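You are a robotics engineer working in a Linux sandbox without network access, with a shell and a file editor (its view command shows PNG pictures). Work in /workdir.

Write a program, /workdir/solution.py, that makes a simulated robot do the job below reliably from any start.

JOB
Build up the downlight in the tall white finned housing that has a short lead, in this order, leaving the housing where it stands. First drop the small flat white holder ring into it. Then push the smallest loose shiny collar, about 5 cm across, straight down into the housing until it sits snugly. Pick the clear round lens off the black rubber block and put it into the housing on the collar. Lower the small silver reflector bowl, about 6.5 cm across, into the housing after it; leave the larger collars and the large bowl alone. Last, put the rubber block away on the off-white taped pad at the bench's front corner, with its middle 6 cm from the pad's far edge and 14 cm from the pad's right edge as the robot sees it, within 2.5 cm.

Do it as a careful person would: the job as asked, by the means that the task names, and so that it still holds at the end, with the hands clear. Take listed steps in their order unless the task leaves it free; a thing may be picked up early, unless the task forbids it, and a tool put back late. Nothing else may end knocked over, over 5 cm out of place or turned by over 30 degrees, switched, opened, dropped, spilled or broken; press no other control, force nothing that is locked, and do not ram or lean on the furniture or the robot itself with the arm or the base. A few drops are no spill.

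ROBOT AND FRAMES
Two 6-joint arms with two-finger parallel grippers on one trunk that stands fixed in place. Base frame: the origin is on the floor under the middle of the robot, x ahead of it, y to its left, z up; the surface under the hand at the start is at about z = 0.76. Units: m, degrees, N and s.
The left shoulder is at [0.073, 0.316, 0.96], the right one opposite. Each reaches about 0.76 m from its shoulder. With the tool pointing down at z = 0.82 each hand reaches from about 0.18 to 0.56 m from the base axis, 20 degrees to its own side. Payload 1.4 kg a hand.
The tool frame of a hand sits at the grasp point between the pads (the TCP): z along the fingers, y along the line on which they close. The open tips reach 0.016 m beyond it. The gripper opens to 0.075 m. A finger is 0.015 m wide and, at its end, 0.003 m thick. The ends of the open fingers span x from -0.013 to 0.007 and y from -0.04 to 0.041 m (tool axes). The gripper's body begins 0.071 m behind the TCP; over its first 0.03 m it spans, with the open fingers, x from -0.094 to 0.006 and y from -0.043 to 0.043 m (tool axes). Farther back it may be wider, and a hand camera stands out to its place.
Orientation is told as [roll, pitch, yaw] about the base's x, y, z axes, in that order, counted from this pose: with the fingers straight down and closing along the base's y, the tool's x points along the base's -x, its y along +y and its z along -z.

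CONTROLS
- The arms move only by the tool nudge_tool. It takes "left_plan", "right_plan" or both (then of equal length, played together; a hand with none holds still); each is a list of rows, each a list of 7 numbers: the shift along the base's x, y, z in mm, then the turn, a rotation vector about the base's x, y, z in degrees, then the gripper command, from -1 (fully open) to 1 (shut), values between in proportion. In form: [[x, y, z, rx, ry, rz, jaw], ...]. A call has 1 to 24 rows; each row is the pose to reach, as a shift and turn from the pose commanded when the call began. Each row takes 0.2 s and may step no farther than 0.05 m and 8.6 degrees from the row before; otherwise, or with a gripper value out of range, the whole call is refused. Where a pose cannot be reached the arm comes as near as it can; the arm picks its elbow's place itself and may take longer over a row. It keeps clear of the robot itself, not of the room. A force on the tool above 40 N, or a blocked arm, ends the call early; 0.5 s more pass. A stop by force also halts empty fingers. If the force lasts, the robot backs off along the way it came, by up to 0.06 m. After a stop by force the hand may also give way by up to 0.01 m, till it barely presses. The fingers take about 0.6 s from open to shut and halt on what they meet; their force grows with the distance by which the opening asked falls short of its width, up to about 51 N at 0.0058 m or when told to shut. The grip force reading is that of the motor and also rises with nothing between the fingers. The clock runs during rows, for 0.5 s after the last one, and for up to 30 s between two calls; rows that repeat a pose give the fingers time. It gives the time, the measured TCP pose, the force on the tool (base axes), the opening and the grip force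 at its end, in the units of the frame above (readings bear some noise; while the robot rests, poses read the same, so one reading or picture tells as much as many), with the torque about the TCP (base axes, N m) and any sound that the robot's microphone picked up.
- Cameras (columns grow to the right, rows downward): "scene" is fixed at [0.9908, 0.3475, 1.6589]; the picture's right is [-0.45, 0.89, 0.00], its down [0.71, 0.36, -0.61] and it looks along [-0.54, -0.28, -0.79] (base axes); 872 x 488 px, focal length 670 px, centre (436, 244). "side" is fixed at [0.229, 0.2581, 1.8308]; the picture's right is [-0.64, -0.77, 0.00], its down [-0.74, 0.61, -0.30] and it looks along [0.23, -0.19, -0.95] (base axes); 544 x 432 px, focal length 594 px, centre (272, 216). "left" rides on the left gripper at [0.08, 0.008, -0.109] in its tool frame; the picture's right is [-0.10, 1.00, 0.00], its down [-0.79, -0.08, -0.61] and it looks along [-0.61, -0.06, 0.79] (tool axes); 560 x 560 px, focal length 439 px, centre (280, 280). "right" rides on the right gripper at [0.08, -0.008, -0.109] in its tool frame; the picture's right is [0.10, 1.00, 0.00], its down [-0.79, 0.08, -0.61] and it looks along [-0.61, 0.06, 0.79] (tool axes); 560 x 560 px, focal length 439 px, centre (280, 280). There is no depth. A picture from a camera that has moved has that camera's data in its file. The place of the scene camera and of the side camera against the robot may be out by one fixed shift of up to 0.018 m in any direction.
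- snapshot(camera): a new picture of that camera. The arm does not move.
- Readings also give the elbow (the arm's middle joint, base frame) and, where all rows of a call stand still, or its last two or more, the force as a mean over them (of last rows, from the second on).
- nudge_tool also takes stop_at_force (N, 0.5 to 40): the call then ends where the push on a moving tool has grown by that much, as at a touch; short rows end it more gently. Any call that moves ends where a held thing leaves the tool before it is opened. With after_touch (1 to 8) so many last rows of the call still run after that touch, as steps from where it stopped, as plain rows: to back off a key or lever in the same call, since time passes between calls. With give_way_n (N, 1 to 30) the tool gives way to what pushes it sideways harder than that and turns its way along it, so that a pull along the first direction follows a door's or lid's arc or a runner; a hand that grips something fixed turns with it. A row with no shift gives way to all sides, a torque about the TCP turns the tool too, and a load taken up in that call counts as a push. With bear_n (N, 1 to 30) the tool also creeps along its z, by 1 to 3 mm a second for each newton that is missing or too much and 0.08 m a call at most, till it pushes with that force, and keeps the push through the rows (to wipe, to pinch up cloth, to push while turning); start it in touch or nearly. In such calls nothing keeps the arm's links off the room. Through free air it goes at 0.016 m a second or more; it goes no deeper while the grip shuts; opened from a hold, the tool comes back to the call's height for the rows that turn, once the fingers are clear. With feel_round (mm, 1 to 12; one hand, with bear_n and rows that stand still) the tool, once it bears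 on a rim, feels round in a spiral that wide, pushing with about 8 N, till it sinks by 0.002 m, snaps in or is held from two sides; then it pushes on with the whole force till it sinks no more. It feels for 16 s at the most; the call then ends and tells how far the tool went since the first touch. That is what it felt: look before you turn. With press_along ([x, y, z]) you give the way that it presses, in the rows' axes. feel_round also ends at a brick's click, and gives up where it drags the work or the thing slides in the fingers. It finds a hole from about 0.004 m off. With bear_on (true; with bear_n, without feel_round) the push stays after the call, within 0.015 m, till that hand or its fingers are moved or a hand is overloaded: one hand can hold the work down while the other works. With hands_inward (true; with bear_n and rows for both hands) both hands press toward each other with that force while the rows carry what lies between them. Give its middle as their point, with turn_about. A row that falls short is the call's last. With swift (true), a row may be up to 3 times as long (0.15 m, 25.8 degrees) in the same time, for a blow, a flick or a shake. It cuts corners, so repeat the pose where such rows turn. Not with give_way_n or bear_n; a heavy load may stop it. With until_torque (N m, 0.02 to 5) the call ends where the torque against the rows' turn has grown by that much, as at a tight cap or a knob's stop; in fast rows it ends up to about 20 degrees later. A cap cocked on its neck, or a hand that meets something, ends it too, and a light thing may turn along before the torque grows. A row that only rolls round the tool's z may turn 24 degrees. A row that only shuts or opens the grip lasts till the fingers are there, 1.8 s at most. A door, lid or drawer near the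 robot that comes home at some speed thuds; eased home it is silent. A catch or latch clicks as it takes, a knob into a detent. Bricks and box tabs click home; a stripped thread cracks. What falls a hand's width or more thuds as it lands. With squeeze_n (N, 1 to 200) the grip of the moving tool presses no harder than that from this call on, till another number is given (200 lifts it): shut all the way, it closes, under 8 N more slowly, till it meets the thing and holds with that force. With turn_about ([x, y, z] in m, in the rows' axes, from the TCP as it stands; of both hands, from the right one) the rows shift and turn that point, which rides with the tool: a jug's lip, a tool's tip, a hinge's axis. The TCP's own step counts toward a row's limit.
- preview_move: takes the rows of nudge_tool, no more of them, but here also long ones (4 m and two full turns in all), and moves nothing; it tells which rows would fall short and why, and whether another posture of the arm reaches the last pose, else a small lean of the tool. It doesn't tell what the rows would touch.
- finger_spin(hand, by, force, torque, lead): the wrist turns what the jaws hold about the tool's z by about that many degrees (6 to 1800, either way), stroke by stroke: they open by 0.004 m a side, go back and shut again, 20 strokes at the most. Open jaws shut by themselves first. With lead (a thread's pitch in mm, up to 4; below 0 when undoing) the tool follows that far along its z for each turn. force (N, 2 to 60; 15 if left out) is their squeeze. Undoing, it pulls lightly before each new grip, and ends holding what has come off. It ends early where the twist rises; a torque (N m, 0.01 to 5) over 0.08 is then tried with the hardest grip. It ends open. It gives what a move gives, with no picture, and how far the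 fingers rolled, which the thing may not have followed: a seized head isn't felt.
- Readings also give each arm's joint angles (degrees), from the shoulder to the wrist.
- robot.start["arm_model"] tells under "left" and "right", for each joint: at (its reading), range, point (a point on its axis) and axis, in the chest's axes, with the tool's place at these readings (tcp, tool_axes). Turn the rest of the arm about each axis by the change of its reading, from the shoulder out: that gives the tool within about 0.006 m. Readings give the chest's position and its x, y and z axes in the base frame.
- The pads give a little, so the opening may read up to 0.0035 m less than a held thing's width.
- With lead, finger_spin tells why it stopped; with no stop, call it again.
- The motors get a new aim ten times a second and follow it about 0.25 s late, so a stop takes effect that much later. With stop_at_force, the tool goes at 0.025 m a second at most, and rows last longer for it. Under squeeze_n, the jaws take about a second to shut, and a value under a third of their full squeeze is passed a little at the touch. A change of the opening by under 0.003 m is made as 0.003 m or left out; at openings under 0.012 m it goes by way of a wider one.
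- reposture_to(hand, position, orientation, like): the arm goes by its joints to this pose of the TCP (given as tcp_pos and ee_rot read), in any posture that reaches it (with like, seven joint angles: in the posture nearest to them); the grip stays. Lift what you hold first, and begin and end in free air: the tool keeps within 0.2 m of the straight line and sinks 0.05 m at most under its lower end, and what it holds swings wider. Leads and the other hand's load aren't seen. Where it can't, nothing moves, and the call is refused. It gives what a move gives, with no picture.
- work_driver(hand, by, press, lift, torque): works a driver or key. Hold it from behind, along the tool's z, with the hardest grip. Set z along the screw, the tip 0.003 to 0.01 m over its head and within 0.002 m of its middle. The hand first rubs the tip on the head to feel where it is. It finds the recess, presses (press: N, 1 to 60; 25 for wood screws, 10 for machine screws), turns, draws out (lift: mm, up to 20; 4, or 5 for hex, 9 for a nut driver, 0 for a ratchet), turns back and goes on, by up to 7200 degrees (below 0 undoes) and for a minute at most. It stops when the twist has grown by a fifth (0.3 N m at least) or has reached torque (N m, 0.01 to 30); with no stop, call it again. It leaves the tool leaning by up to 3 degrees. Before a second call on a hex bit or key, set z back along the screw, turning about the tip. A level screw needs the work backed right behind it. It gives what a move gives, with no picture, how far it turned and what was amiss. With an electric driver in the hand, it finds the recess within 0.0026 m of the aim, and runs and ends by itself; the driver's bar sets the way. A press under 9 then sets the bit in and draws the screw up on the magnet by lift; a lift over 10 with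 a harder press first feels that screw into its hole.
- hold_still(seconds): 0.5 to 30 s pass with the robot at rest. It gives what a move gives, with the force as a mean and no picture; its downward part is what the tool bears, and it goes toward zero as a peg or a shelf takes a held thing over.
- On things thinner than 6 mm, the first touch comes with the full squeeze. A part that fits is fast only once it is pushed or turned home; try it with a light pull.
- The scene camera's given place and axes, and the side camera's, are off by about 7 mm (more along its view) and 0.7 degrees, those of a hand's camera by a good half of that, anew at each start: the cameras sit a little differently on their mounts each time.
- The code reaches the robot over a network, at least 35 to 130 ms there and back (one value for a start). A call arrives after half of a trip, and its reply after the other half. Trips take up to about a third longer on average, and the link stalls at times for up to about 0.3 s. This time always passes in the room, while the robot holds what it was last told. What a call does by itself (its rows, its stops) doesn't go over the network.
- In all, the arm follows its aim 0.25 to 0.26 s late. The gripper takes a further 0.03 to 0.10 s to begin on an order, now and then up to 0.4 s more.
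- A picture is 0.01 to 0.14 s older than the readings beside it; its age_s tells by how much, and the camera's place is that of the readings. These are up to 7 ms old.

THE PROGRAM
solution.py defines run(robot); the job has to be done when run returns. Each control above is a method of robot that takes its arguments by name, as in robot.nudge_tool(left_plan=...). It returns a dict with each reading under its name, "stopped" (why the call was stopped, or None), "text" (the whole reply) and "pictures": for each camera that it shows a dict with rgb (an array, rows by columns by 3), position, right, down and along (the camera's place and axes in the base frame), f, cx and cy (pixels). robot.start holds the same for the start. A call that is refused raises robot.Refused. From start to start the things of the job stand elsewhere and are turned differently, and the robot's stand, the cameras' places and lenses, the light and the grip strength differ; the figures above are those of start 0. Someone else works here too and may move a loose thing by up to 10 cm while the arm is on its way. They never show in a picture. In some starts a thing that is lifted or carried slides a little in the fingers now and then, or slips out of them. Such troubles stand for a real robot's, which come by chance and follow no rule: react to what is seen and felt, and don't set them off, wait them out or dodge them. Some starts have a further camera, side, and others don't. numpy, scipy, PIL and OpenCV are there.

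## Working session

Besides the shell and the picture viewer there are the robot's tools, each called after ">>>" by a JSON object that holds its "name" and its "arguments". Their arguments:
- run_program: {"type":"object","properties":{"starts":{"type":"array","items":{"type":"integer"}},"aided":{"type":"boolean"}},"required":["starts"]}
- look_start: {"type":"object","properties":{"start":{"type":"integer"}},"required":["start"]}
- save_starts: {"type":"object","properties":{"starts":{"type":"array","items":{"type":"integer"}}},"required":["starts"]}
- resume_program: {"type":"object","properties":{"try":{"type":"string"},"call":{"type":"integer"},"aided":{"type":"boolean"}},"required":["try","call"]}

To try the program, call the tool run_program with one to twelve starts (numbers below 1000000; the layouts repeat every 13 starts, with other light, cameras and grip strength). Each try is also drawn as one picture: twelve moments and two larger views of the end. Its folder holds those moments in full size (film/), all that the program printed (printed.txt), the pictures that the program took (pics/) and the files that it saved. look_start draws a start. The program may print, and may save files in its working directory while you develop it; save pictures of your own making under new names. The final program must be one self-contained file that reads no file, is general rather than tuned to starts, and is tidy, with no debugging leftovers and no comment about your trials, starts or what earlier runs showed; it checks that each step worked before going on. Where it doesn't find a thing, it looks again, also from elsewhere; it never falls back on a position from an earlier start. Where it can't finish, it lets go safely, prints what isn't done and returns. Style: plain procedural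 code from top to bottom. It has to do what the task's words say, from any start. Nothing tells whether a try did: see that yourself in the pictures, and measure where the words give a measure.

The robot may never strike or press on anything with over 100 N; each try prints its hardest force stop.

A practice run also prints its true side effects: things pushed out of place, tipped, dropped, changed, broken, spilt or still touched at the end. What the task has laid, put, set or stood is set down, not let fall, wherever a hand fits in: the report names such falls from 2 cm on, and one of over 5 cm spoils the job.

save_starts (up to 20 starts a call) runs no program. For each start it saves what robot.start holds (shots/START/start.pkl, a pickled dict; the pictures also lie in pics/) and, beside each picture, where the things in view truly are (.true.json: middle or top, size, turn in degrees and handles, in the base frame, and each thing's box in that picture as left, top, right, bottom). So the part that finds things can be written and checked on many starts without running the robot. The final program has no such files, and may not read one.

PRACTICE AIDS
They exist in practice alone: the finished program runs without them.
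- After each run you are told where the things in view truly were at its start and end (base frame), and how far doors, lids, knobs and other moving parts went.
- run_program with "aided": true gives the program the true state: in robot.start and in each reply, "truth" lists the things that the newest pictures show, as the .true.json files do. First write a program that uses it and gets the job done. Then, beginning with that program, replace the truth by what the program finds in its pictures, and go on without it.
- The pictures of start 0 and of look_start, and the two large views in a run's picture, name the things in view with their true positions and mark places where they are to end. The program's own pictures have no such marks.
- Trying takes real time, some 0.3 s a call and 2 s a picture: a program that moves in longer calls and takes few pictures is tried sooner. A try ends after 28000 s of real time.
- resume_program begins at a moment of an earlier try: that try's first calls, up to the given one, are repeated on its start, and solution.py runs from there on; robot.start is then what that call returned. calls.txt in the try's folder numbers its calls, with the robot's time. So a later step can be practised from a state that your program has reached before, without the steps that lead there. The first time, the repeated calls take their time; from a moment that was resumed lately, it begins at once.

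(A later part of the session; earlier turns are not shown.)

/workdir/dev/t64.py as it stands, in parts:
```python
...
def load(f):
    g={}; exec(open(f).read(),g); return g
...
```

```bash
cd /workdir && cp dev/full.py dev/final_v15.py && for i in 1 2 3 4; do cp dev/p$i.py dev/p${i}_v15.py; done; cmp solution.py dev/final_v15.py && echo same
```

```text
same
```

>>> {"name": "run_program", "arguments": {"starts": [1068,1069,1070,1071,1072,1073,1074,1075,1076,1077,1078,1079]}}

```text
start 1068: the program ran to its end; ended at 226 s after 240 calls; force stops 0; side effects: none; picture: runs/118_start1068/film.png
truly, at the start (base frame, m): holder ring middle [0.56, 0.179, 0.762], turned 91.0 degrees; downlight housing middle [0.489, 0.065, 0.794], turned -85.0 degrees; reflector collar middle [0.36, 0.04, 0.774], turned -90.0 degrees; first housing mouth top [0.489, 0.065, 0.775], turned -77.0 degrees; lens middle [0.34, 0.14, 0.785], turned -90.0 degrees; reflector middle [0.38, 0.24, 0.776], turned -90.0 degrees; rubber block middle [0.34, 0.14, 0.772], turned -90.0 degrees; taped work pad top [0.334, -0.182, 0.762], turned -90.0 degrees; right torque collar middle [0.325, -0.305, 0.971], turned to 60.0 degrees (shut 0.0, open 200.0); electric screwdriver middle [0.326, -0.305, 1.085], turned -60.0 degrees; right driver bit middle [0.324, -0.305, 0.917], turned to -0.0 degrees (shut 0.0, open 360.0); right start lever middle [0.338, -0.326, 1.057], turned to -0.0 degrees (shut 0.0, open 4.0); tissue paper middle [0.264, -0.215, 0.762], its own corners [[0.224, -0.196, 0.762], [0.245, -0.255, 0.762], [0.303, -0.233, 0.762], [0.282, -0.175, 0.762]], 100% lying open; tissue paper middle [0.31, 0.356, 0.762], its own corners [[0.301, 0.353, 0.764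], [0.306, 0.347, 0.76], [0.319, 0.358, 0.76], [0.313, 0.365, 0.76]], 100% lying open; lead connector middle [0.403, 0.077, 0.763], turned -115.0 degrees; downlight lead middle [0.439, 0.063, 0.764]
truly, at the end (base frame, m): holder ring middle [0.486, 0.066, 0.778], turned 48.0 degrees; downlight housing middle [0.489, 0.066, 0.794], turned -84.0 degrees; reflector collar middle [0.485, 0.067, 0.79], turned -118.0 degrees; first housing mouth top [0.489, 0.066, 0.775], turned -76.0 degrees; lens middle [0.488, 0.064, 0.805], turned -118.0 degrees; reflector middle [0.489, 0.065, 0.812], turned -108.0 degrees; rubber block middle [0.406, -0.194, 0.774], turned -144.0 degrees; taped work pad top [0.334, -0.182, 0.762], turned -90.0 degrees; electric screwdriver middle [0.326, -0.305, 1.085], turned -60.0 degrees; right start lever middle [0.338, -0.326, 1.057], turned to -0.0 degrees (shut 0.0, open 4.0); right torque collar middle [0.325, -0.305, 0.971], turned to 60.0 degrees (shut 0.0, open 200.0); right driver bit middle [0.324, -0.305, 0.917], turned to -0.0 degrees (shut 0.0, open 360.0); tissue paper middle [0.264, -0.215, 0.762], its own corners [[0.224, -0.196, 0.762], [0.245, -0.255, 0.762], [0.303, -0.233, 0.762], [0.282, -0.175, 0.762]], 100% lying open; tissue paper middle [0.31, 0.356, 0.762], its own corners [[0.301, 0.353, 0.764], [0.306, 0.347, 0.76], [0.319, 0.358, 0.76], [0.313, 0.365, 0.76]], 100% lying open; small downlight housing middle [0.491, -0.169, 0.783], turned -90.0 degrees; tape roll middle [0.449, -0.369, 0.786], turned -90.0 degrees
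truly, parts that move: right torque collar turns from 0 (shut) to 200 (open) degrees: 60 at the start, 60 to 60 on the way, 60 at the end; right driver bit turns from 0 (shut) to 360 (open) degrees: -0 at the start, -0 to -0 on the way, -0 at the end; right start lever turns from 0 (shut) to 4 (open) degrees: -0 at the start, -0 to -0 on the way, -0 at the end
ring: the ring is not to be seen under the hand
done

start 1069: the program ran to its end; ended at 203 s after 232 calls; force stops 0; side effects: none; picture: runs/118_start1069/film.png
truly, at the start (base frame, m): holder ring middle [0.587, 0.343, 0.762], turned 147.0 degrees; downlight housing middle [0.467, 0.103, 0.794], turned -89.0 degrees; reflector collar middle [0.36, 0.04, 0.774], turned -90.0 degrees; first housing mouth top [0.467, 0.103, 0.775], turned -81.0 degrees; lens middle [0.34, 0.14, 0.785], turned -90.0 degrees; reflector middle [0.38, 0.24, 0.776], turned -90.0 degrees; rubber block middle [0.34, 0.14, 0.772], turned -90.0 degrees; taped work pad top [0.334, -0.182, 0.762], turned -90.0 degrees; right torque collar middle [0.325, -0.305, 0.971], turned to 60.0 degrees (shut 0.0, open 200.0); electric screwdriver middle [0.326, -0.305, 1.085], turned -60.0 degrees; right driver bit middle [0.324, -0.305, 0.917], turned to -0.0 degrees (shut 0.0, open 360.0); right start lever middle [0.338, -0.326, 1.057], turned to -0.0 degrees (shut 0.0, open 4.0); tissue paper middle [0.264, -0.215, 0.762], its own corners [[0.224, -0.196, 0.762], [0.245, -0.255, 0.762], [0.303, -0.233, 0.762], [0.282, -0.175, 0.762]], 100% lying open; tissue paper middle [0.31, 0.356, 0.762], its own corners [[0.301, 0.353, 0.764], [0.306, 0.347, 0.76], [0.319, 0.358, 0.76], [0.313, 0.365, 0.76]], 100%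 lying open; lead connector middle [0.382, 0.12, 0.763], turned -119.0 degrees; downlight lead middle [0.418, 0.104, 0.764]
truly, at the end (base frame, m): downlight housing middle [0.467, 0.102, 0.794], turned -87.0 degrees; reflector collar middle [0.468, 0.103, 0.79], turned -118.0 degrees; first housing mouth top [0.467, 0.102, 0.775], turned -79.0 degrees; lens middle [0.468, 0.105, 0.805], turned -118.0 degrees; reflector middle [0.467, 0.102, 0.812], turned -106.0 degrees; rubber block middle [0.412, -0.191, 0.774], turned -148.0 degrees; taped work pad top [0.334, -0.182, 0.762], turned -90.0 degrees; electric screwdriver middle [0.326, -0.305, 1.085], turned -60.0 degrees; right start lever middle [0.338, -0.326, 1.057], turned to -0.0 degrees (shut 0.0, open 4.0); right torque collar middle [0.325, -0.305, 0.971], turned to 60.0 degrees (shut 0.0, open 200.0); right driver bit middle [0.324, -0.305, 0.917], turned to -0.0 degrees (shut 0.0, open 360.0); tissue paper middle [0.31, 0.356, 0.762], its own corners [[0.301, 0.353, 0.764], [0.306, 0.347, 0.76], [0.319, 0.358, 0.76], [0.313, 0.365, 0.76]], 100% lying open; tissue paper middle [0.264, -0.215, 0.762], its own corners [[0.224, -0.196, 0.762], [0.245, -0.255, 0.762], [0.303, -0.233, 0.762], [0.282, -0.175, 0.762]], 100% lying open; small downlight housing middle [0.491, -0.169, 0.783], turned -90.0 degrees; lead connector middle [0.383, 0.12, 0.763], turned -120.0 degrees; tape roll middle [0.449, -0.369, 0.786], turned -90.0 degrees
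truly, parts that move: right torque collar turns from 0 (shut) to 200 (open) degrees: 60 at the start, 60 to 60 on the way, 60 at the end; right driver bit turns from 0 (shut) to 360 (open) degrees: -0 at the start, -0 to -0 on the way, -0 at the end; right start lever turns from 0 (shut) to 4 (open) degrees: -0 at the start, -0 to -0 on the way, -0 at the end
done

start 1070: the program ran to its end; ended at 202 s after 233 calls; force stops 0; side effects: none; picture: runs/118_start1070/film.png
truly, at the start (base frame, m): holder ring middle [0.552, 0.354, 0.762], turned -3.0 degrees; downlight housing middle [0.626, 0.158, 0.794], turned -125.0 degrees; reflector collar middle [0.41, 0.04, 0.774], turned -90.0 degrees; first housing mouth top [0.626, 0.158, 0.775], turned -117.0 degrees; reflector middle [0.43, 0.24, 0.776], turned -90.0 degrees; rubber block middle [0.39, 0.14, 0.772], turned -90.0 degrees; taped work pad top [0.384, -0.182, 0.762], turned -90.0 degrees; right driver bit middle [0.375, -0.305, 0.917], turned to -0.0 degrees (shut 0.0, open 360.0); right torque collar middle [0.375, -0.305, 0.971], turned to 60.0 degrees (shut 0.0, open 200.0); tape roll middle [0.499, -0.368, 0.786], turned -90.0 degrees; right start lever middle [0.388, -0.326, 1.057], turned to -0.0 degrees (shut 0.0, open 4.0); LED test bulb middle [0.417, -0.501, 0.69], turned 0.0 degrees; tissue paper middle [0.314, -0.215, 0.762], its own corners [[0.274, -0.196, 0.762], [0.295, -0.255, 0.762], [0.353, -0.233, 0.762], [0.332, -0.175, 0.762]], 100% lying open; electric screwdriver middle [0.376, -0.305, 1.085], turned -60.0 degrees; rail light plug middle [0.554, -0.511, 0.701], turned 180.0 degrees; right direction switch middle [0.354, -0.318, 1.143], slid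 to -0.0 (shut 0.0, open 0.01)
truly, at the end (base frame, m): holder ring middle [0.625, 0.157, 0.778], turned -27.0 degrees; downlight housing middle [0.626, 0.158, 0.794], turned -125.0 degrees; reflector collar middle [0.625, 0.158, 0.79], turned -107.0 degrees; first housing mouth top [0.626, 0.158, 0.775], turned -117.0 degrees; lens middle [0.625, 0.157, 0.805], turned -107.0 degrees; reflector middle [0.626, 0.158, 0.812], turned -94.0 degrees; rubber block middle [0.456, -0.191, 0.774], turned -144.0 degrees; taped work pad top [0.384, -0.182, 0.762], turned -90.0 degrees; right driver bit middle [0.375, -0.305, 0.917], turned to -0.0 degrees (shut 0.0, open 360.0); right torque collar middle [0.375, -0.305, 0.971], turned to 60.0 degrees (shut 0.0, open 200.0); tape roll middle [0.499, -0.368, 0.786], turned -90.0 degrees; right start lever middle [0.388, -0.326, 1.057], turned to -0.0 degrees (shut 0.0, open 4.0); LED test bulb middle [0.417, -0.501, 0.69], turned 0.0 degrees; tissue paper middle [0.314, -0.215, 0.762], its own corners [[0.274, -0.196, 0.762], [0.295, -0.255, 0.762], [0.353, -0.233, 0.762], [0.332, -0.175, 0.762]], 100% lying open; electric screwdriver middle [0.376, -0.305, 1.085], turned -60.0 degrees; rail light plug middle [0.554, -0.511, 0.701], turned 180.0 degrees
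truly, parts that move: right driver bit turns from 0 (shut) to 360 (open) degrees: -0 at the start, -0 to -0 on the way, -0 at the end; right torque collar turns from 0 (shut) to 200 (open) degrees: 60 at the start, 60 to 60 on the way, 60 at the end; right start lever turns from 0 (shut) to 4 (open) degrees: -0 at the start, -0 to -0 on the way, -0 at the end; right direction switch slides from 0 (shut) to 10 (open) mm: -0 at the start, -0 to -0 on the way, -0 at the end
done

start 1071: the program ran to its end; ended at 269 s after 307 calls; force stops 0; side effects: none; picture: runs/118_start1071/film.png
truly, at the start (base frame, m): holder ring middle [0.516, 0.435, 0.762], turned -82.0 degrees; downlight housing middle [0.598, 0.131, 0.794], turned -64.0 degrees; reflector collar middle [0.41, 0.09, 0.774], turned -90.0 degrees; first housing mouth top [0.598, 0.131, 0.775], turned -56.0 degrees; lens middle [0.39, 0.19, 0.785], turned -90.0 degrees; reflector middle [0.43, 0.29, 0.776], turned -90.0 degrees; rubber block middle [0.39, 0.19, 0.772], turned -90.0 degrees; taped work pad top [0.384, -0.132, 0.762], turned -90.0 degrees; right torque collar middle [0.375, -0.255, 0.971], turned to 60.0 degrees (shut 0.0, open 200.0); electric screwdriver middle [0.376, -0.255, 1.085], turned -60.0 degrees; right driver bit middle [0.374, -0.255, 0.917], turned to -0.0 degrees (shut 0.0, open 360.0); right start lever middle [0.388, -0.276, 1.057], turned to -0.0 degrees (shut 0.0, open 4.0); tissue paper middle [0.314, -0.165, 0.762], its own corners [[0.274, -0.146, 0.762], [0.295, -0.205, 0.762], [0.353, -0.183, 0.762], [0.332, -0.125, 0.762]], 100% lying open; tissue paper middle [0.36, 0.406, 0.762], its own corners [[0.351, 0.403, 0.764], [0.356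, 0.397, 0.76], [0.369, 0.408, 0.76], [0.363, 0.415, 0.76]], 100% lying open; small downlight housing middle [0.541, -0.119, 0.783], turned -90.0 degrees; lead connector middle [0.513, 0.111, 0.763], turned -94.0 degrees
truly, at the end (base frame, m): holder ring middle [0.599, 0.131, 0.778], turned -97.0 degrees; downlight housing middle [0.598, 0.131, 0.794], turned -64.0 degrees; reflector collar middle [0.599, 0.132, 0.79], turned -107.0 degrees; first housing mouth top [0.598, 0.131, 0.775], turned -56.0 degrees; lens middle [0.597, 0.134, 0.805], turned -106.0 degrees; reflector middle [0.598, 0.131, 0.812], turned -107.0 degrees; rubber block middle [0.458, -0.15, 0.774], turned -138.0 degrees; taped work pad top [0.384, -0.132, 0.762], turned -90.0 degrees; electric screwdriver middle [0.376, -0.255, 1.085], turned -60.0 degrees; right start lever middle [0.388, -0.276, 1.057], turned to -0.0 degrees (shut 0.0, open 4.0); right torque collar middle [0.375, -0.255, 0.971], turned to 60.0 degrees (shut 0.0, open 200.0); right driver bit middle [0.374, -0.255, 0.917], turned to -0.0 degrees (shut 0.0, open 360.0); tissue paper middle [0.314, -0.165, 0.762], its own corners [[0.274, -0.146, 0.762], [0.295, -0.205, 0.762], [0.353, -0.183, 0.762], [0.332, -0.125, 0.762]], 100% lying open
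truly, parts that move: right torque collar turns from 0 (shut) to 200 (open) degrees: 60 at the start, 60 to 60 on the way, 60 at the end; right driver bit turns from 0 (shut) to 360 (open) degrees: -0 at the start, -0 to -0 on the way, -0 at the end; right start lever turns from 0 (shut) to 4 (open) degrees: -0 at the start, -0 to -0 on the way, -0 at the end
ring: the ring is not to be seen under the hand
ring: stopped (left hand): the held thing left the tool; the commanded pose is now the measured one
done

start 1072: the program ran to its end; ended at 194 s after 234 calls; force stops 0; side effects: none; picture: runs/118_start1072/film.png
truly, at the start (base frame, m): holder ring middle [0.515, 0.127, 0.762], turned 3.0 degrees; downlight housing middle [0.593, 0.011, 0.794], turned -10.0 degrees; reflector collar middle [0.41, -0.06, 0.774], turned -90.0 degrees; first housing mouth top [0.593, 0.011, 0.775], turned -2.0 degrees; lens middle [0.39, 0.04, 0.785], turned -90.0 degrees; reflector middle [0.43, 0.14, 0.776], turned -90.0 degrees; rubber block middle [0.39, 0.04, 0.772], turned -90.0 degrees; taped work pad top [0.384, -0.282, 0.762], turned -90.0 degrees; tissue paper middle [0.36, 0.256, 0.762], its own corners [[0.351, 0.253, 0.764], [0.356, 0.247, 0.76], [0.369, 0.258, 0.76], [0.363, 0.265, 0.76]], 100% lying open; right torque collar middle [0.375, -0.405, 0.971], turned to 60.0 degrees (shut 0.0, open 200.0); tissue paper middle [0.313, -0.315, 0.762], its own corners [[0.274, -0.296, 0.762], [0.295, -0.355, 0.762], [0.353, -0.333, 0.762], [0.332, -0.275, 0.762]], 100% lying open; electric screwdriver middle [0.376, -0.405, 1.085], turned -60.0 degrees; right driver bit middle [0.374, -0.405, 0.917], turned to -0.0 degrees (shut 0.0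, open 360.0); right start lever middle [0.388, -0.426, 1.057], turned to -0.0 degrees (shut 0.0, open 4.0); lead connector middle [0.559, -0.069, 0.763], turned -40.0 degrees; small downlight housing middle [0.541, -0.269, 0.783], turned -90.0 degrees
truly, at the end (base frame, m): holder ring middle [0.593, 0.011, 0.778], turned 18.0 degrees; downlight housing middle [0.593, 0.011, 0.794], turned -10.0 degrees; reflector collar middle [0.595, 0.011, 0.79], turned -121.0 degrees; first housing mouth top [0.593, 0.011, 0.775], turned -2.0 degrees; lens middle [0.594, 0.012, 0.805], turned -120.0 degrees; reflector middle [0.593, 0.011, 0.812], turned -96.0 degrees; rubber block middle [0.455, -0.303, 0.774], turned -90.0 degrees; taped work pad top [0.384, -0.282, 0.762], turned -90.0 degrees; electric screwdriver middle [0.376, -0.405, 1.085], turned -60.0 degrees; right torque collar middle [0.375, -0.405, 0.971], turned to 60.0 degrees (shut 0.0, open 200.0); right start lever middle [0.388, -0.426, 1.057], turned to -0.0 degrees (shut 0.0, open 4.0); right driver bit middle [0.374, -0.405, 0.917], turned to -0.0 degrees (shut 0.0, open 360.0); tissue paper middle [0.36, 0.256, 0.762], its own corners [[0.351, 0.253, 0.764], [0.356, 0.247, 0.76], [0.369, 0.258, 0.76], [0.363, 0.265, 0.76]], 100% lying open; tissue paper middle [0.313, -0.315, 0.762], its own corners [[0.274, -0.296, 0.762], [0.295, -0.355, 0.762], [0.353, -0.333, 0.762], [0.332, -0.275, 0.762]], 100% lying open; large reflector collar middle [0.418, 0.602, 0.78], turned -22.0 degrees
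truly, parts that move: right torque collar turns from 0 (shut) to 200 (open) degrees: 60 at the start, 60 to 60 on the way, 60 at the end; right driver bit turns from 0 (shut) to 360 (open) degrees: -0 at the start, -0 to -0 on the way, -0 at the end; right start lever turns from 0 (shut) to 4 (open) degrees: -0 at the start, -0 to -0 on the way, -0 at the end; first housing left screw turns from 1800 (shut) to 0 (open) degrees: -0 at the start, -0 to -0 on the way, -0 at the end
done

start 1073: the program ran to its end; ended at 219 s after 257 calls; force stops 0; side effects: none; picture: runs/118_start1073/film.png
truly, at the start (base frame, m): holder ring middle [0.6, 0.202, 0.762], turned -92.0 degrees; downlight housing middle [0.597, 0.033, 0.794], turned 115.0 degrees; reflector collar middle [0.41, -0.01, 0.774], turned -90.0 degrees; first housing mouth top [0.597, 0.033, 0.775], turned 123.0 degrees; lens middle [0.39, 0.09, 0.785], turned -90.0 degrees; reflector middle [0.43, 0.19, 0.776], turned -90.0 degrees; rubber block middle [0.39, 0.09, 0.772], turned -90.0 degrees; taped work pad top [0.384, -0.232, 0.762], turned -90.0 degrees; right torque collar middle [0.375, -0.355, 0.971], turned to 60.0 degrees (shut 0.0, open 200.0); electric screwdriver middle [0.376, -0.355, 1.085], turned -60.0 degrees; right driver bit middle [0.374, -0.355, 0.917], turned to -0.0 degrees (shut 0.0, open 360.0); right start lever middle [0.388, -0.376, 1.057], turned to -0.0 degrees (shut 0.0, open 4.0); tissue paper middle [0.314, -0.265, 0.762], its own corners [[0.274, -0.246, 0.762], [0.295, -0.305, 0.762], [0.353, -0.283, 0.762], [0.332, -0.225, 0.762]], 100% lying open; tissue paper middle [0.36, 0.306, 0.762], its own corners [[0.351, 0.303, 0.764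], [0.356, 0.297, 0.76], [0.369, 0.308, 0.76], [0.363, 0.315, 0.76]], 100% lying open; large reflector collar middle [0.418, 0.652, 0.78], turned -22.0 degrees; small downlight housing middle [0.541, -0.219, 0.783], turned -90.0 degrees
truly, at the end (base frame, m): holder ring middle [0.596, 0.033, 0.778], turned -88.0 degrees; downlight housing middle [0.597, 0.033, 0.794], turned 115.0 degrees; reflector collar middle [0.597, 0.033, 0.79], turned -115.0 degrees; first housing mouth top [0.597, 0.033, 0.775], turned 123.0 degrees; lens middle [0.598, 0.033, 0.805], turned -114.0 degrees; reflector middle [0.597, 0.032, 0.812], turned -97.0 degrees; rubber block middle [0.445, -0.237, 0.774], turned -83.0 degrees; taped work pad top [0.384, -0.232, 0.762], turned -90.0 degrees; electric screwdriver middle [0.376, -0.355, 1.085], turned -60.0 degrees; right start lever middle [0.388, -0.376, 1.057], turned to -0.0 degrees (shut 0.0, open 4.0); right torque collar middle [0.375, -0.355, 0.971], turned to 60.0 degrees (shut 0.0, open 200.0); right driver bit middle [0.374, -0.355, 0.917], turned to -0.0 degrees (shut 0.0, open 360.0); tissue paper middle [0.314, -0.265, 0.762], its own corners [[0.274, -0.246, 0.762], [0.295, -0.305, 0.762], [0.353, -0.283, 0.762], [0.332, -0.225, 0.762]], 100% lying open; tissue paper middle [0.36, 0.306, 0.762], its own corners [[0.351, 0.303, 0.764], [0.356, 0.297, 0.76], [0.369, 0.308, 0.76], [0.363, 0.315, 0.76]], 100% lying open
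truly, parts that move: right torque collar turns from 0 (shut) to 200 (open) degrees: 60 at the start, 60 to 60 on the way, 60 at the end; right driver bit turns from 0 (shut) to 360 (open) degrees: -0 at the start, -0 to -0 on the way, -0 at the end; right start lever turns from 0 (shut) to 4 (open) degrees: -0 at the start, -0 to -0 on the way, -0 at the end; first housing right screw turns from 1800 (shut) to 0 (open) degrees: -0 at the start, -0 to -0 on the way, -0 at the end
done

start 1074: the program ran to its end; ended at 197 s after 230 calls; force stops 0; side effects: none; picture: runs/118_start1074/film.png
truly, at the start (base frame, m): holder ring middle [0.593, 0.202, 0.762], turned 20.0 degrees; downlight housing middle [0.572, 0.058, 0.794], turned 121.0 degrees; reflector collar middle [0.41, -0.01, 0.774], turned -90.0 degrees; first housing mouth top [0.572, 0.058, 0.775], turned 129.0 degrees; lens middle [0.39, 0.09, 0.785], turned -90.0 degrees; reflector middle [0.43, 0.19, 0.776], turned -90.0 degrees; rubber block middle [0.39, 0.09, 0.772], turned -90.0 degrees; taped work pad top [0.384, -0.232, 0.762], turned -90.0 degrees; tissue paper middle [0.36, 0.306, 0.762], its own corners [[0.351, 0.303, 0.764], [0.356, 0.297, 0.76], [0.369, 0.308, 0.76], [0.363, 0.315, 0.76]], 100% lying open; right torque collar middle [0.375, -0.355, 0.971], turned to 60.0 degrees (shut 0.0, open 200.0); electric screwdriver middle [0.376, -0.355, 1.085], turned -60.0 degrees; right driver bit middle [0.374, -0.355, 0.917], turned to -0.0 degrees (shut 0.0, open 360.0); tissue paper middle [0.314, -0.265, 0.762], its own corners [[0.274, -0.246, 0.762], [0.295, -0.305, 0.762], [0.353, -0.283, 0.762], [0.332, -0.225, 0.762]], 100% lying open; right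 start lever middle [0.388, -0.376, 1.057], turned to -0.0 degrees (shut 0.0, open 4.0); small downlight housing middle [0.541, -0.219, 0.783], turned -90.0 degrees; screw middle [0.578, -0.119, 0.762], turned 98.0 degrees
truly, at the end (base frame, m): holder ring middle [0.57, 0.058, 0.778], turned 6.0 degrees; downlight housing middle [0.571, 0.059, 0.794], turned 121.0 degrees; reflector collar middle [0.571, 0.057, 0.79], turned -117.0 degrees; first housing mouth top [0.571, 0.059, 0.775], turned 129.0 degrees; lens middle [0.569, 0.058, 0.805], turned -117.0 degrees; reflector middle [0.57, 0.059, 0.812], turned -99.0 degrees; rubber block middle [0.448, -0.248, 0.774], turned -83.0 degrees; taped work pad top [0.384, -0.232, 0.762], turned -90.0 degrees; electric screwdriver middle [0.376, -0.355, 1.085], turned -60.0 degrees; right start lever middle [0.388, -0.376, 1.057], turned to -0.0 degrees (shut 0.0, open 4.0); right torque collar middle [0.375, -0.355, 0.971], turned to 60.0 degrees (shut 0.0, open 200.0); right driver bit middle [0.374, -0.355, 0.917], turned to -0.0 degrees (shut 0.0, open 360.0); tissue paper middle [0.314, -0.265, 0.762], its own corners [[0.274, -0.246, 0.762], [0.295, -0.305, 0.762], [0.353, -0.283, 0.762], [0.332, -0.225, 0.762]], 100% lying open; tissue paper middle [0.36, 0.306, 0.762], its own corners [[0.351, 0.303, 0.764], [0.356, 0.297, 0.76], [0.369, 0.308, 0.76], [0.363, 0.315, 0.76]], 100% lying open
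truly, parts that move: right torque collar turns from 0 (shut) to 200 (open) degrees: 60 at the start, 60 to 60 on the way, 60 at the end; right driver bit turns from 0 (shut) to 360 (open) degrees: -0 at the start, -0 to -0 on the way, -0 at the end; right start lever turns from 0 (shut) to 4 (open) degrees: -0 at the start, -0 to -0 on the way, -0 at the end
done

start 1075: the program ran to its end; ended at 237 s after 270 calls; force stops 0; side effects: none; picture: runs/118_start1075/film.png
truly, at the start (base frame, m): holder ring middle [0.62, 0.364, 0.762], turned 21.0 degrees; downlight housing middle [0.62, 0.203, 0.794], turned -34.0 degrees; reflector collar middle [0.41, 0.09, 0.774], turned -90.0 degrees; first housing mouth top [0.62, 0.203, 0.775], turned -26.0 degrees; lens middle [0.39, 0.19, 0.785], turned -90.0 degrees; reflector middle [0.43, 0.29, 0.776], turned -90.0 degrees; rubber block middle [0.39, 0.19, 0.772], turned -90.0 degrees; taped work pad top [0.384, -0.132, 0.762], turned -90.0 degrees; right driver bit middle [0.375, -0.255, 0.917], turned to -0.0 degrees (shut 0.0, open 360.0); right torque collar middle [0.375, -0.255, 0.971], turned to 60.0 degrees (shut 0.0, open 200.0); tape roll middle [0.499, -0.318, 0.786], turned -90.0 degrees; LED test bulb middle [0.417, -0.451, 0.69], turned 0.0 degrees; right start lever middle [0.388, -0.276, 1.057], turned to -0.0 degrees (shut 0.0, open 4.0); rail light plug middle [0.554, -0.461, 0.701], turned 180.0 degrees; electric screwdriver middle [0.376, -0.255, 1.085], turned -60.0 degrees; tissue paper middle [0.314, -0.165, 0.762], its own corners [[0.274, -0.146, 0.762], [0.295, -0.205, 0.762], [0.353, -0.183, 0.762], [0.332, -0.125, 0.762]], 100% lying open
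truly, at the end (base frame, m): holder ring middle [0.617, 0.205, 0.778], turned 24.0 degrees; downlight housing middle [0.618, 0.204, 0.794], turned -38.0 degrees; reflector collar middle [0.617, 0.205, 0.79], turned -107.0 degrees; first housing mouth top [0.618, 0.204, 0.775], turned -30.0 degrees; lens middle [0.618, 0.206, 0.805], turned -104.0 degrees; reflector middle [0.619, 0.204, 0.812], turned -99.0 degrees; rubber block middle [0.457, -0.137, 0.774], turned -138.0 degrees; taped work pad top [0.384, -0.132, 0.762], turned -90.0 degrees; right driver bit middle [0.375, -0.255, 0.917], turned to -0.0 degrees (shut 0.0, open 360.0); right torque collar middle [0.375, -0.255, 0.971], turned to 60.0 degrees (shut 0.0, open 200.0); tape roll middle [0.499, -0.318, 0.786], turned -90.0 degrees; LED test bulb middle [0.417, -0.451, 0.69], turned 0.0 degrees; right start lever middle [0.388, -0.276, 1.057], turned to -0.0 degrees (shut 0.0, open 4.0); rail light plug middle [0.554, -0.461, 0.701], turned 180.0 degrees; electric screwdriver middle [0.376, -0.255, 1.085], turned -60.0 degrees; tissue paper middle [0.314, -0.165, 0.762], its own corners [[0.274, -0.146, 0.762], [0.295, -0.205, 0.762], [0.353, -0.183, 0.762], [0.332, -0.125, 0.762]], 100% lying open
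truly, parts that move: right driver bit turns from 0 (shut) to 360 (open) degrees: -0 at the start, -0 to -0 on the way, -0 at the end; right torque collar turns from 0 (shut) to 200 (open) degrees: 60 at the start, 60 to 60 on the way, 60 at the end; right start lever turns from 0 (shut) to 4 (open) degrees: -0 at the start, -0 to -0 on the way, -0 at the end
ring: the ring is not to be seen under the hand
done

start 1076: the program ran to its end; ended at 219 s after 245 calls; force stops 0; side effects: none; picture: runs/118_start1076/film.png
truly, at the start (base frame, m): holder ring middle [0.58, 0.275, 0.762], turned 167.0 degrees; downlight housing middle [0.516, 0.05, 0.794], turned 4.0 degrees; reflector collar middle [0.41, -0.01, 0.774], turned -90.0 degrees; first housing mouth top [0.516, 0.05, 0.775], turned 12.0 degrees; lens middle [0.39, 0.09, 0.785], turned -90.0 degrees; reflector middle [0.43, 0.19, 0.776], turned -90.0 degrees; rubber block middle [0.39, 0.09, 0.772], turned -90.0 degrees; taped work pad top [0.384, -0.232, 0.762], turned -90.0 degrees; right torque collar middle [0.375, -0.355, 0.971], turned to 60.0 degrees (shut 0.0, open 200.0); electric screwdriver middle [0.376, -0.355, 1.085], turned -60.0 degrees; tissue paper middle [0.36, 0.306, 0.762], its own corners [[0.351, 0.303, 0.764], [0.356, 0.297, 0.76], [0.369, 0.308, 0.76], [0.363, 0.315, 0.76]], 100% lying open; tissue paper middle [0.314, -0.265, 0.762], its own corners [[0.274, -0.246, 0.762], [0.295, -0.305, 0.762], [0.353, -0.283, 0.762], [0.332, -0.225, 0.762]], 100% lying open; right driver bit middle [0.374, -0.355, 0.917], turned to -0.0 degrees (shut 0.0, open 360.0); large reflector collar middle [0.418, 0.652, 0.78], turned -22.0 degrees; lead connector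 middle [0.502, -0.036, 0.763], turned -27.0 degrees; right start lever middle [0.388, -0.376, 1.057], turned to -0.0 degrees (shut 0.0, open 4.0)
truly, at the end (base frame, m): holder ring middle [0.515, 0.051, 0.778], turned 141.0 degrees; downlight housing middle [0.516, 0.05, 0.794], turned 3.0 degrees; reflector collar middle [0.515, 0.052, 0.79], turned -120.0 degrees; first housing mouth top [0.516, 0.05, 0.775], turned 11.0 degrees; lens middle [0.517, 0.05, 0.805], turned -117.0 degrees; reflector middle [0.516, 0.05, 0.812], turned -100.0 degrees; rubber block middle [0.453, -0.259, 0.774], turned -86.0 degrees; taped work pad top [0.384, -0.232, 0.762], turned -90.0 degrees; electric screwdriver middle [0.376, -0.355, 1.085], turned -60.0 degrees; right start lever middle [0.388, -0.376, 1.057], turned to -0.0 degrees (shut 0.0, open 4.0); right torque collar middle [0.375, -0.355, 0.971], turned to 60.0 degrees (shut 0.0, open 200.0); right driver bit middle [0.374, -0.355, 0.917], turned to -0.0 degrees (shut 0.0, open 360.0); tissue paper middle [0.314, -0.265, 0.762], its own corners [[0.274, -0.246, 0.762], [0.295, -0.305, 0.762], [0.353, -0.283, 0.762], [0.332, -0.225, 0.762]], 100% lying open; tissue paper middle [0.36, 0.306, 0.762], its own corners [[0.351, 0.303, 0.764], [0.356, 0.297, 0.76], [0.369, 0.308, 0.76], [0.363, 0.315, 0.76]], 100% lying open
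truly, parts that move: right torque collar turns from 0 (shut) to 200 (open) degrees: 60 at the start, 60 to 60 on the way, 60 at the end; right driver bit turns from 0 (shut) to 360 (open) degrees: -0 at the start, -0 to -0 on the way, -0 at the end; right start lever turns from 0 (shut) to 4 (open) degrees: -0 at the start, -0 to -0 on the way, -0 at the end; first housing left screw turns from 1800 (shut) to 0 (open) degrees: -0 at the start, -0 to -0 on the way, -0 at the end
done

start 1077: the program ran to its end; ended at 212 s after 262 calls; force stops 0; side effects: none; picture: runs/118_start1077/film.png
truly, at the start (base frame, m): holder ring middle [0.493, 0.3, 0.762], turned -178.0 degrees; downlight housing middle [0.543, 0.145, 0.794], turned 35.0 degrees; reflector collar middle [0.36, 0.04, 0.774], turned -90.0 degrees; first housing mouth top [0.543, 0.145, 0.775], turned 43.0 degrees; lens middle [0.34, 0.14, 0.785], turned -90.0 degrees; reflector middle [0.38, 0.24, 0.776], turned -90.0 degrees; rubber block middle [0.34, 0.14, 0.772], turned -90.0 degrees; taped work pad top [0.334, -0.182, 0.762], turned -90.0 degrees; right driver bit middle [0.325, -0.305, 0.917], turned to -0.0 degrees (shut 0.0, open 360.0); tape roll middle [0.449, -0.368, 0.786], turned -90.0 degrees; right torque collar middle [0.325, -0.305, 0.971], turned to 60.0 degrees (shut 0.0, open 200.0); right start lever middle [0.338, -0.326, 1.057], turned to -0.0 degrees (shut 0.0, open 4.0); LED test bulb middle [0.367, -0.501, 0.69], turned 0.0 degrees; rail light plug middle [0.504, -0.511, 0.701], turned 180.0 degrees; electric screwdriver middle [0.326, -0.305, 1.085], turned -60.0 degrees; tissue paper middle [0.264, -0.215, 0.762], its own corners [[0.224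, -0.196, 0.762], [0.245, -0.255, 0.762], [0.303, -0.233, 0.762], [0.282, -0.175, 0.762]], 100% lying open
truly, at the end (base frame, m): downlight housing middle [0.542, 0.146, 0.794], turned 33.0 degrees; reflector collar middle [0.542, 0.146, 0.79], turned -110.0 degrees; first housing mouth top [0.542, 0.146, 0.775], turned 41.0 degrees; lens middle [0.541, 0.147, 0.805], turned -108.0 degrees; reflector middle [0.542, 0.147, 0.812], turned -96.0 degrees; rubber block middle [0.41, -0.189, 0.774], turned -145.0 degrees; taped work pad top [0.334, -0.182, 0.762], turned -90.0 degrees; right driver bit middle [0.325, -0.305, 0.917], turned to -0.0 degrees (shut 0.0, open 360.0); tape roll middle [0.449, -0.368, 0.786], turned -90.0 degrees; right torque collar middle [0.325, -0.305, 0.971], turned to 60.0 degrees (shut 0.0, open 200.0); right start lever middle [0.338, -0.326, 1.057], turned to -0.0 degrees (shut 0.0, open 4.0); LED test bulb middle [0.367, -0.501, 0.69], turned 0.0 degrees; rail light plug middle [0.504, -0.511, 0.701], turned 180.0 degrees; electric screwdriver middle [0.326, -0.305, 1.085], turned -60.0 degrees; tissue paper middle [0.264, -0.215, 0.762], its own corners [[0.224, -0.196, 0.762], [0.245, -0.255, 0.762], [0.303, -0.233, 0.762], [0.282, -0.175, 0.762]], 100% lying open; test lamp switch middle [0.56, -0.519, 0.703], turned to -11.0 degrees (shut -11.0, open 11.0)
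truly, parts that move: right driver bit turns from 0 (shut) to 360 (open) degrees: -0 at the start, -0 to -0 on the way, -0 at the end; right torque collar turns from 0 (shut) to 200 (open) degrees: 60 at the start, 60 to 60 on the way, 60 at the end; right start lever turns from 0 (shut) to 4 (open) degrees: -0 at the start, -0 to -0 on the way, -0 at the end; test lamp switch turns from -11 (shut) to 11 (open) degrees: -11 at the start, -11 to -11 on the way, -11 at the end
done

start 1078: the program ran to its end; ended at 211 s after 246 calls; force stops 0; side effects: none; picture: runs/118_start1078/film.png
truly, at the start (base frame, m): holder ring middle [0.437, 0.376, 0.762], turned 149.0 degrees; downlight housing middle [0.575, 0.148, 0.794], turned 71.0 degrees; reflector collar middle [0.41, 0.09, 0.774], turned -90.0 degrees; first housing mouth top [0.575, 0.148, 0.775], turned 79.0 degrees; lens middle [0.39, 0.19, 0.785], turned -90.0 degrees; reflector middle [0.43, 0.29, 0.776], turned -90.0 degrees; rubber block middle [0.39, 0.19, 0.772], turned -90.0 degrees; taped work pad top [0.384, -0.132, 0.762], turned -90.0 degrees; right driver bit middle [0.375, -0.255, 0.917], turned to -0.0 degrees (shut 0.0, open 360.0); right torque collar middle [0.375, -0.255, 0.971], turned to 60.0 degrees (shut 0.0, open 200.0); tape roll middle [0.499, -0.318, 0.786], turned -90.0 degrees; LED test bulb middle [0.417, -0.451, 0.69], turned 0.0 degrees; right start lever middle [0.388, -0.276, 1.057], turned to -0.0 degrees (shut 0.0, open 4.0); rail light plug middle [0.554, -0.461, 0.701], turned 180.0 degrees; electric screwdriver middle [0.376, -0.255, 1.085], turned -60.0 degrees; tissue paper middle [0.314, -0.165, 0.762], its own corners [[0.274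, -0.146, 0.762], [0.295, -0.205, 0.762], [0.353, -0.183, 0.762], [0.332, -0.125, 0.762]], 100% lying open
truly, at the end (base frame, m): holder ring middle [0.576, 0.148, 0.778], turned 143.0 degrees; downlight housing middle [0.575, 0.148, 0.794], turned 71.0 degrees; reflector collar middle [0.577, 0.147, 0.79], turned -104.0 degrees; first housing mouth top [0.575, 0.148, 0.775], turned 79.0 degrees; lens middle [0.577, 0.148, 0.805], turned -103.0 degrees; reflector middle [0.575, 0.147, 0.812], turned -104.0 degrees; rubber block middle [0.455, -0.139, 0.774], turned -135.0 degrees; taped work pad top [0.384, -0.132, 0.762], turned -90.0 degrees; right driver bit middle [0.375, -0.255, 0.917], turned to -0.0 degrees (shut 0.0, open 360.0); right torque collar middle [0.375, -0.255, 0.971], turned to 60.0 degrees (shut 0.0, open 200.0); tape roll middle [0.499, -0.318, 0.786], turned -90.0 degrees; LED test bulb middle [0.417, -0.451, 0.69], turned 0.0 degrees; right start lever middle [0.388, -0.276, 1.057], turned to -0.0 degrees (shut 0.0, open 4.0); rail light plug middle [0.554, -0.461, 0.701], turned 180.0 degrees; electric screwdriver middle [0.376, -0.255, 1.085], turned -60.0 degrees; tissue paper middle [0.314, -0.165, 0.762], its own corners [[0.274, -0.146, 0.762], [0.295, -0.205, 0.762], [0.353, -0.183, 0.762], [0.332, -0.125, 0.762]], 100% lying open
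truly, parts that move: right driver bit turns from 0 (shut) to 360 (open) degrees: -0 at the start, -0 to -0 on the way, -0 at the end; right torque collar turns from 0 (shut) to 200 (open) degrees: 60 at the start, 60 to 60 on the way, 60 at the end; right start lever turns from 0 (shut) to 4 (open) degrees: -0 at the start, -0 to -0 on the way, -0 at the end; right direction switch slides from 0 (shut) to 10 (open) mm: -0 at the start, -0 to -0 on the way, -0 at the end
done

start 1079: the program ran to its end; ended at 233 s after 252 calls; force stops 0; side effects: none; picture: runs/118_start1079/film.png
truly, at the start (base frame, m): holder ring middle [0.568, 0.358, 0.762], turned 149.0 degrees; downlight housing middle [0.655, 0.204, 0.794], turned -23.0 degrees; reflector collar middle [0.46, 0.14, 0.774], turned -90.0 degrees; first housing mouth top [0.655, 0.204, 0.775], turned -15.0 degrees; lens middle [0.44, 0.24, 0.785], turned -90.0 degrees; reflector middle [0.48, 0.34, 0.776], turned -90.0 degrees; rubber block middle [0.44, 0.24, 0.772], turned -90.0 degrees; taped work pad top [0.434, -0.082, 0.762], turned -90.0 degrees; right driver bit middle [0.425, -0.205, 0.917], turned to -0.0 degrees (shut 0.0, open 360.0); right torque collar middle [0.425, -0.205, 0.971], turned to 60.0 degrees (shut 0.0, open 200.0); tape roll middle [0.549, -0.268, 0.786], turned -90.0 degrees; right start lever middle [0.438, -0.226, 1.057], turned to -0.0 degrees (shut 0.0, open 4.0); tissue paper middle [0.364, -0.115, 0.762], its own corners [[0.324, -0.096, 0.762], [0.345, -0.155, 0.762], [0.403, -0.133, 0.762], [0.382, -0.075, 0.762]], 100% lying open; LED test bulb middle [0.467, -0.401, 0.69], turned 0.0 degrees; electric screwdriver middle [0.426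, -0.205, 1.085], turned -60.0 degrees; right direction switch middle [0.404, -0.218, 1.143], slid to -0.0 (shut 0.0, open 0.01)
truly, at the end (base frame, m): holder ring middle [0.651, 0.199, 0.778], turned 121.0 degrees; downlight housing middle [0.653, 0.2, 0.794], turned -14.0 degrees; reflector collar middle [0.652, 0.198, 0.79], turned -91.0 degrees; lens middle [0.653, 0.199, 0.805], turned -90.0 degrees; reflector middle [0.653, 0.2, 0.812], turned -105.0 degrees; rubber block middle [0.505, -0.095, 0.774], turned -132.0 degrees; taped work pad top [0.434, -0.082, 0.762], turned -90.0 degrees; right driver bit middle [0.425, -0.205, 0.917], turned to -0.0 degrees (shut 0.0, open 360.0); right torque collar middle [0.425, -0.205, 0.971], turned to 60.0 degrees (shut 0.0, open 200.0); tape roll middle [0.549, -0.268, 0.786], turned -90.0 degrees; right start lever middle [0.438, -0.226, 1.057], turned to -0.0 degrees (shut 0.0, open 4.0); tissue paper middle [0.364, -0.115, 0.762], its own corners [[0.324, -0.096, 0.762], [0.345, -0.155, 0.762], [0.403, -0.133, 0.762], [0.382, -0.075, 0.762]], 100% lying open; LED test bulb middle [0.467, -0.401, 0.69], turned 0.0 degrees; electric screwdriver middle [0.426, -0.205, 1.085], turned -60.0 degrees; right direction switch middle [0.404, -0.218, 1.143], slid to -0.0 (shut 0.0, open 0.01); rail light plug middle [0.604, -0.411, 0.701], turned 180.0 degrees
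truly, parts that move: right driver bit turns from 0 (shut) to 360 (open) degrees: -0 at the start, -0 to -0 on the way, -0 at the end; right torque collar turns from 0 (shut) to 200 (open) degrees: 60 at the start, 60 to 60 on the way, 60 at the end; right start lever turns from 0 (shut) to 4 (open) degrees: -0 at the start, -0 to -0 on the way, -0 at the end; right direction switch slides from 0 (shut) to 10 (open) mm: -0 at the start, -0 to -0 on the way, -0 at the end; first housing left screw turns from 1800 (shut) to 0 (open) degrees: -0 at the start, -0 to -0 on the way, -0 at the end
done
```

```bash
cd /workdir && cmp solution.py dev/final_v15.py && echo "solution = v15"; cat dev/ins.py; python3 dev/ins.py 118,1069,0.467,0.103 118,1077,0.543,0.145 118,1079,0.654,0.202; ls runs/118_start1079 runs/118_start1079/pics | head -40
```

```text
solution = v15
# ins.py run start hx hy : crops of the pictures that look down into the housing
import sys,glob,json,cv2,numpy as np
rows=[]
for spec in sys.argv[1:]:
    run,start,hx,hy=spec.split(',')
    H=np.array([float(hx),float(hy),0.81]); ims=[]
    for j in sorted(glob.glob(f'/workdir/runs/{int(run):03d}_start{start}/pics/*_left.json')):
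        c=json.load(open(j)); A=np.array([c['right'],c['down'],c['along']],float); P=np.array(c['position'])
        l=A@(H-P)
        if l[2]<0.03 or np.hypot(*(H-P)[:2])>0.085 or P[2]<0.99: continue
        u=np.array([c['cx'],c['cy']])+c['f']*l[:2]/l[2]
        im=cv2.imread(j[:-5]+'.png'); half=0.055*c['f']/l[2]; K=125/half
        im=cv2.warpAffine(im,np.array([[K,0,K*(half-u[0])],[0,K,K*(half-u[1])]]),(250,250),flags=cv2.INTER_CUBIC)
        cv2.putText(im,start+' '+j.split('/')[-1][:3],(4,14),0,.45,(0,255,255),1); ims.append(im)
    rows.append(ims)
n=max(map(len,rows))
cv2.imwrite('/tmp/m.png',np.vstack([np.hstack(r+[np.zeros((250,250,3),'u1')]*(n-len(r))) for r in rows]))
print([len(r) for r in rows])
[5, 5, 5]
runs/118_start1079:
calls.txt
film
film.png
pics
printed.txt
solution.py

runs/118_start1079/pics:
000_left.json
000_left.png
000_right.json
000_right.png
000_scene.json
000_scene.png
000_side.json
000_side.png
001_scene.json
001_scene.png
002_side.json
002_side.png
008_left.json
008_left.png
009_left.json
009_left.png
010_scene.json
010_scene.png
011_side.json
011_side.png
012_scene.json
012_scene.png
013_side.json
013_side.png
015_left.json
015_left.png
020_left.json
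020_left.png
023_left.json
023_left.png
028_left.json
```

View /tmp/m.png

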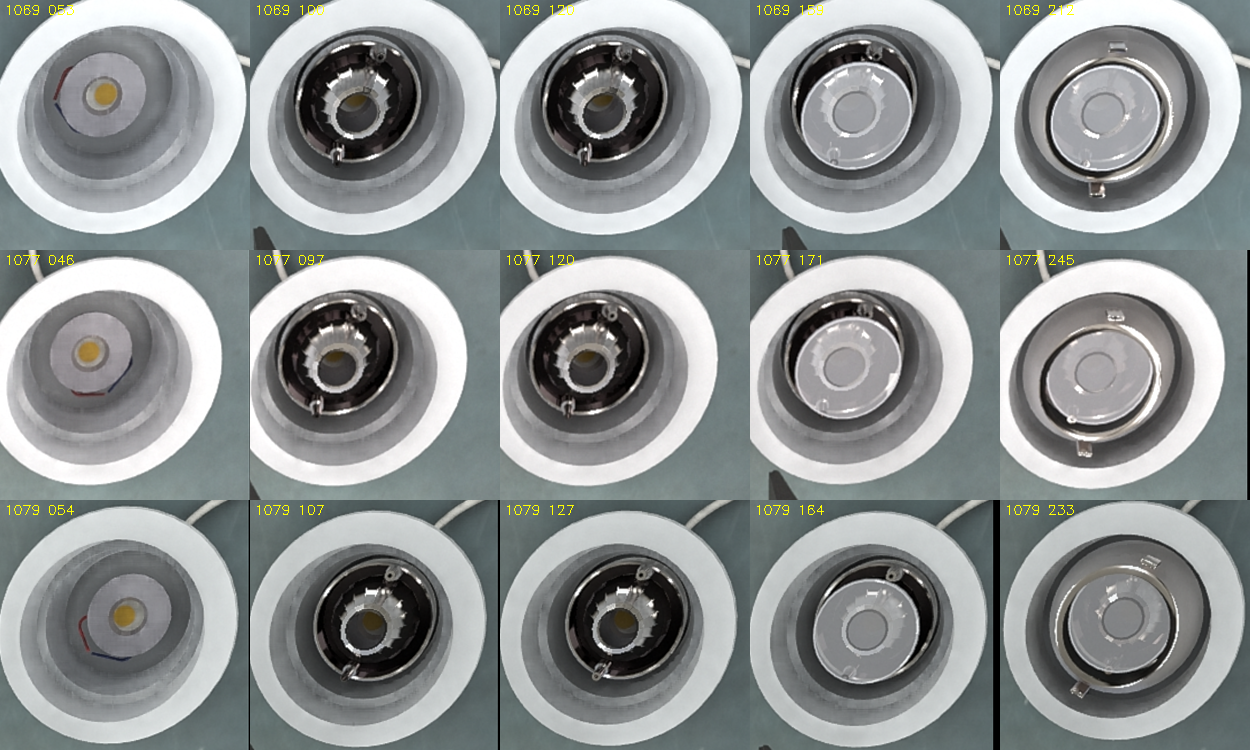

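```bash
cd /workdir && python3 - <<'E'
import glob,json,cv2,numpy as np
rows=[]
for s,R in ((1068,(0.56,0.179)),(1071,(0.516,0.435)),(1075,(0.62,0.364))):
    ims=[]
    for j in sorted(glob.glob(f'runs/118_start{s}/pics/*_scene.json'))[:6]:
        c=json.load(open(j)); A=np.array([c['right'],c['down'],c['along']],float); P=np.array(c['position'])
        l=A@(np.r_[R,0.763]-P); u=np.array([c['cx'],c['cy']])+c['f']*l[:2]/l[2]
        im=cv2.imread(j[:-5]+'.png'); half=100; K=1.2
        im=cv2.warpAffine(im,np.array([[K,0,K*(half-u[0])],[0,K,K*(half-u[1])]]),(240,240),flags=cv2.INTER_CUBIC)
        cv2.circle(im,(120,120),22,(0,0,255),1)
        cv2.putText(im,f'{s} '+j.split('/')[-1][:3],(4,14),0,.45,(0,255,255),1); ims.append(im)
    rows.append(np.hstack(ims+[np.zeros((240,240,3),'u1')]*(6-len(ims))))
cv2.imwrite('/tmp/m2.png',np.vstack(rows))
E
grep -n -i "left the tool\|stopped" runs/118_start10*/calls.txt | cut -c1-200 | head
echo ---; grep -n "open(\|pickle\|truth\|np.load\|imread\|imwrite\|print(" solution.py; python3 -m pyflakes solution.py 2>/dev/null; awk '{ if (length($0)>m) m=length($0) } END {print "longest line", m}' solution.py; grep -n -i "trial\|run [0-9]\|start [0-9]\|debug\|todo" solution.py
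```

```text
---
995:        print("while setting it back:", trouble)
1265:            print(f"{name}: {trouble}")
1330:            print(f"block: {trouble}")
1355:        print("stopped:", trouble)
1360:        print("not done:", ", ".join(to_do))
1362:        print("done")
longest line 129
```

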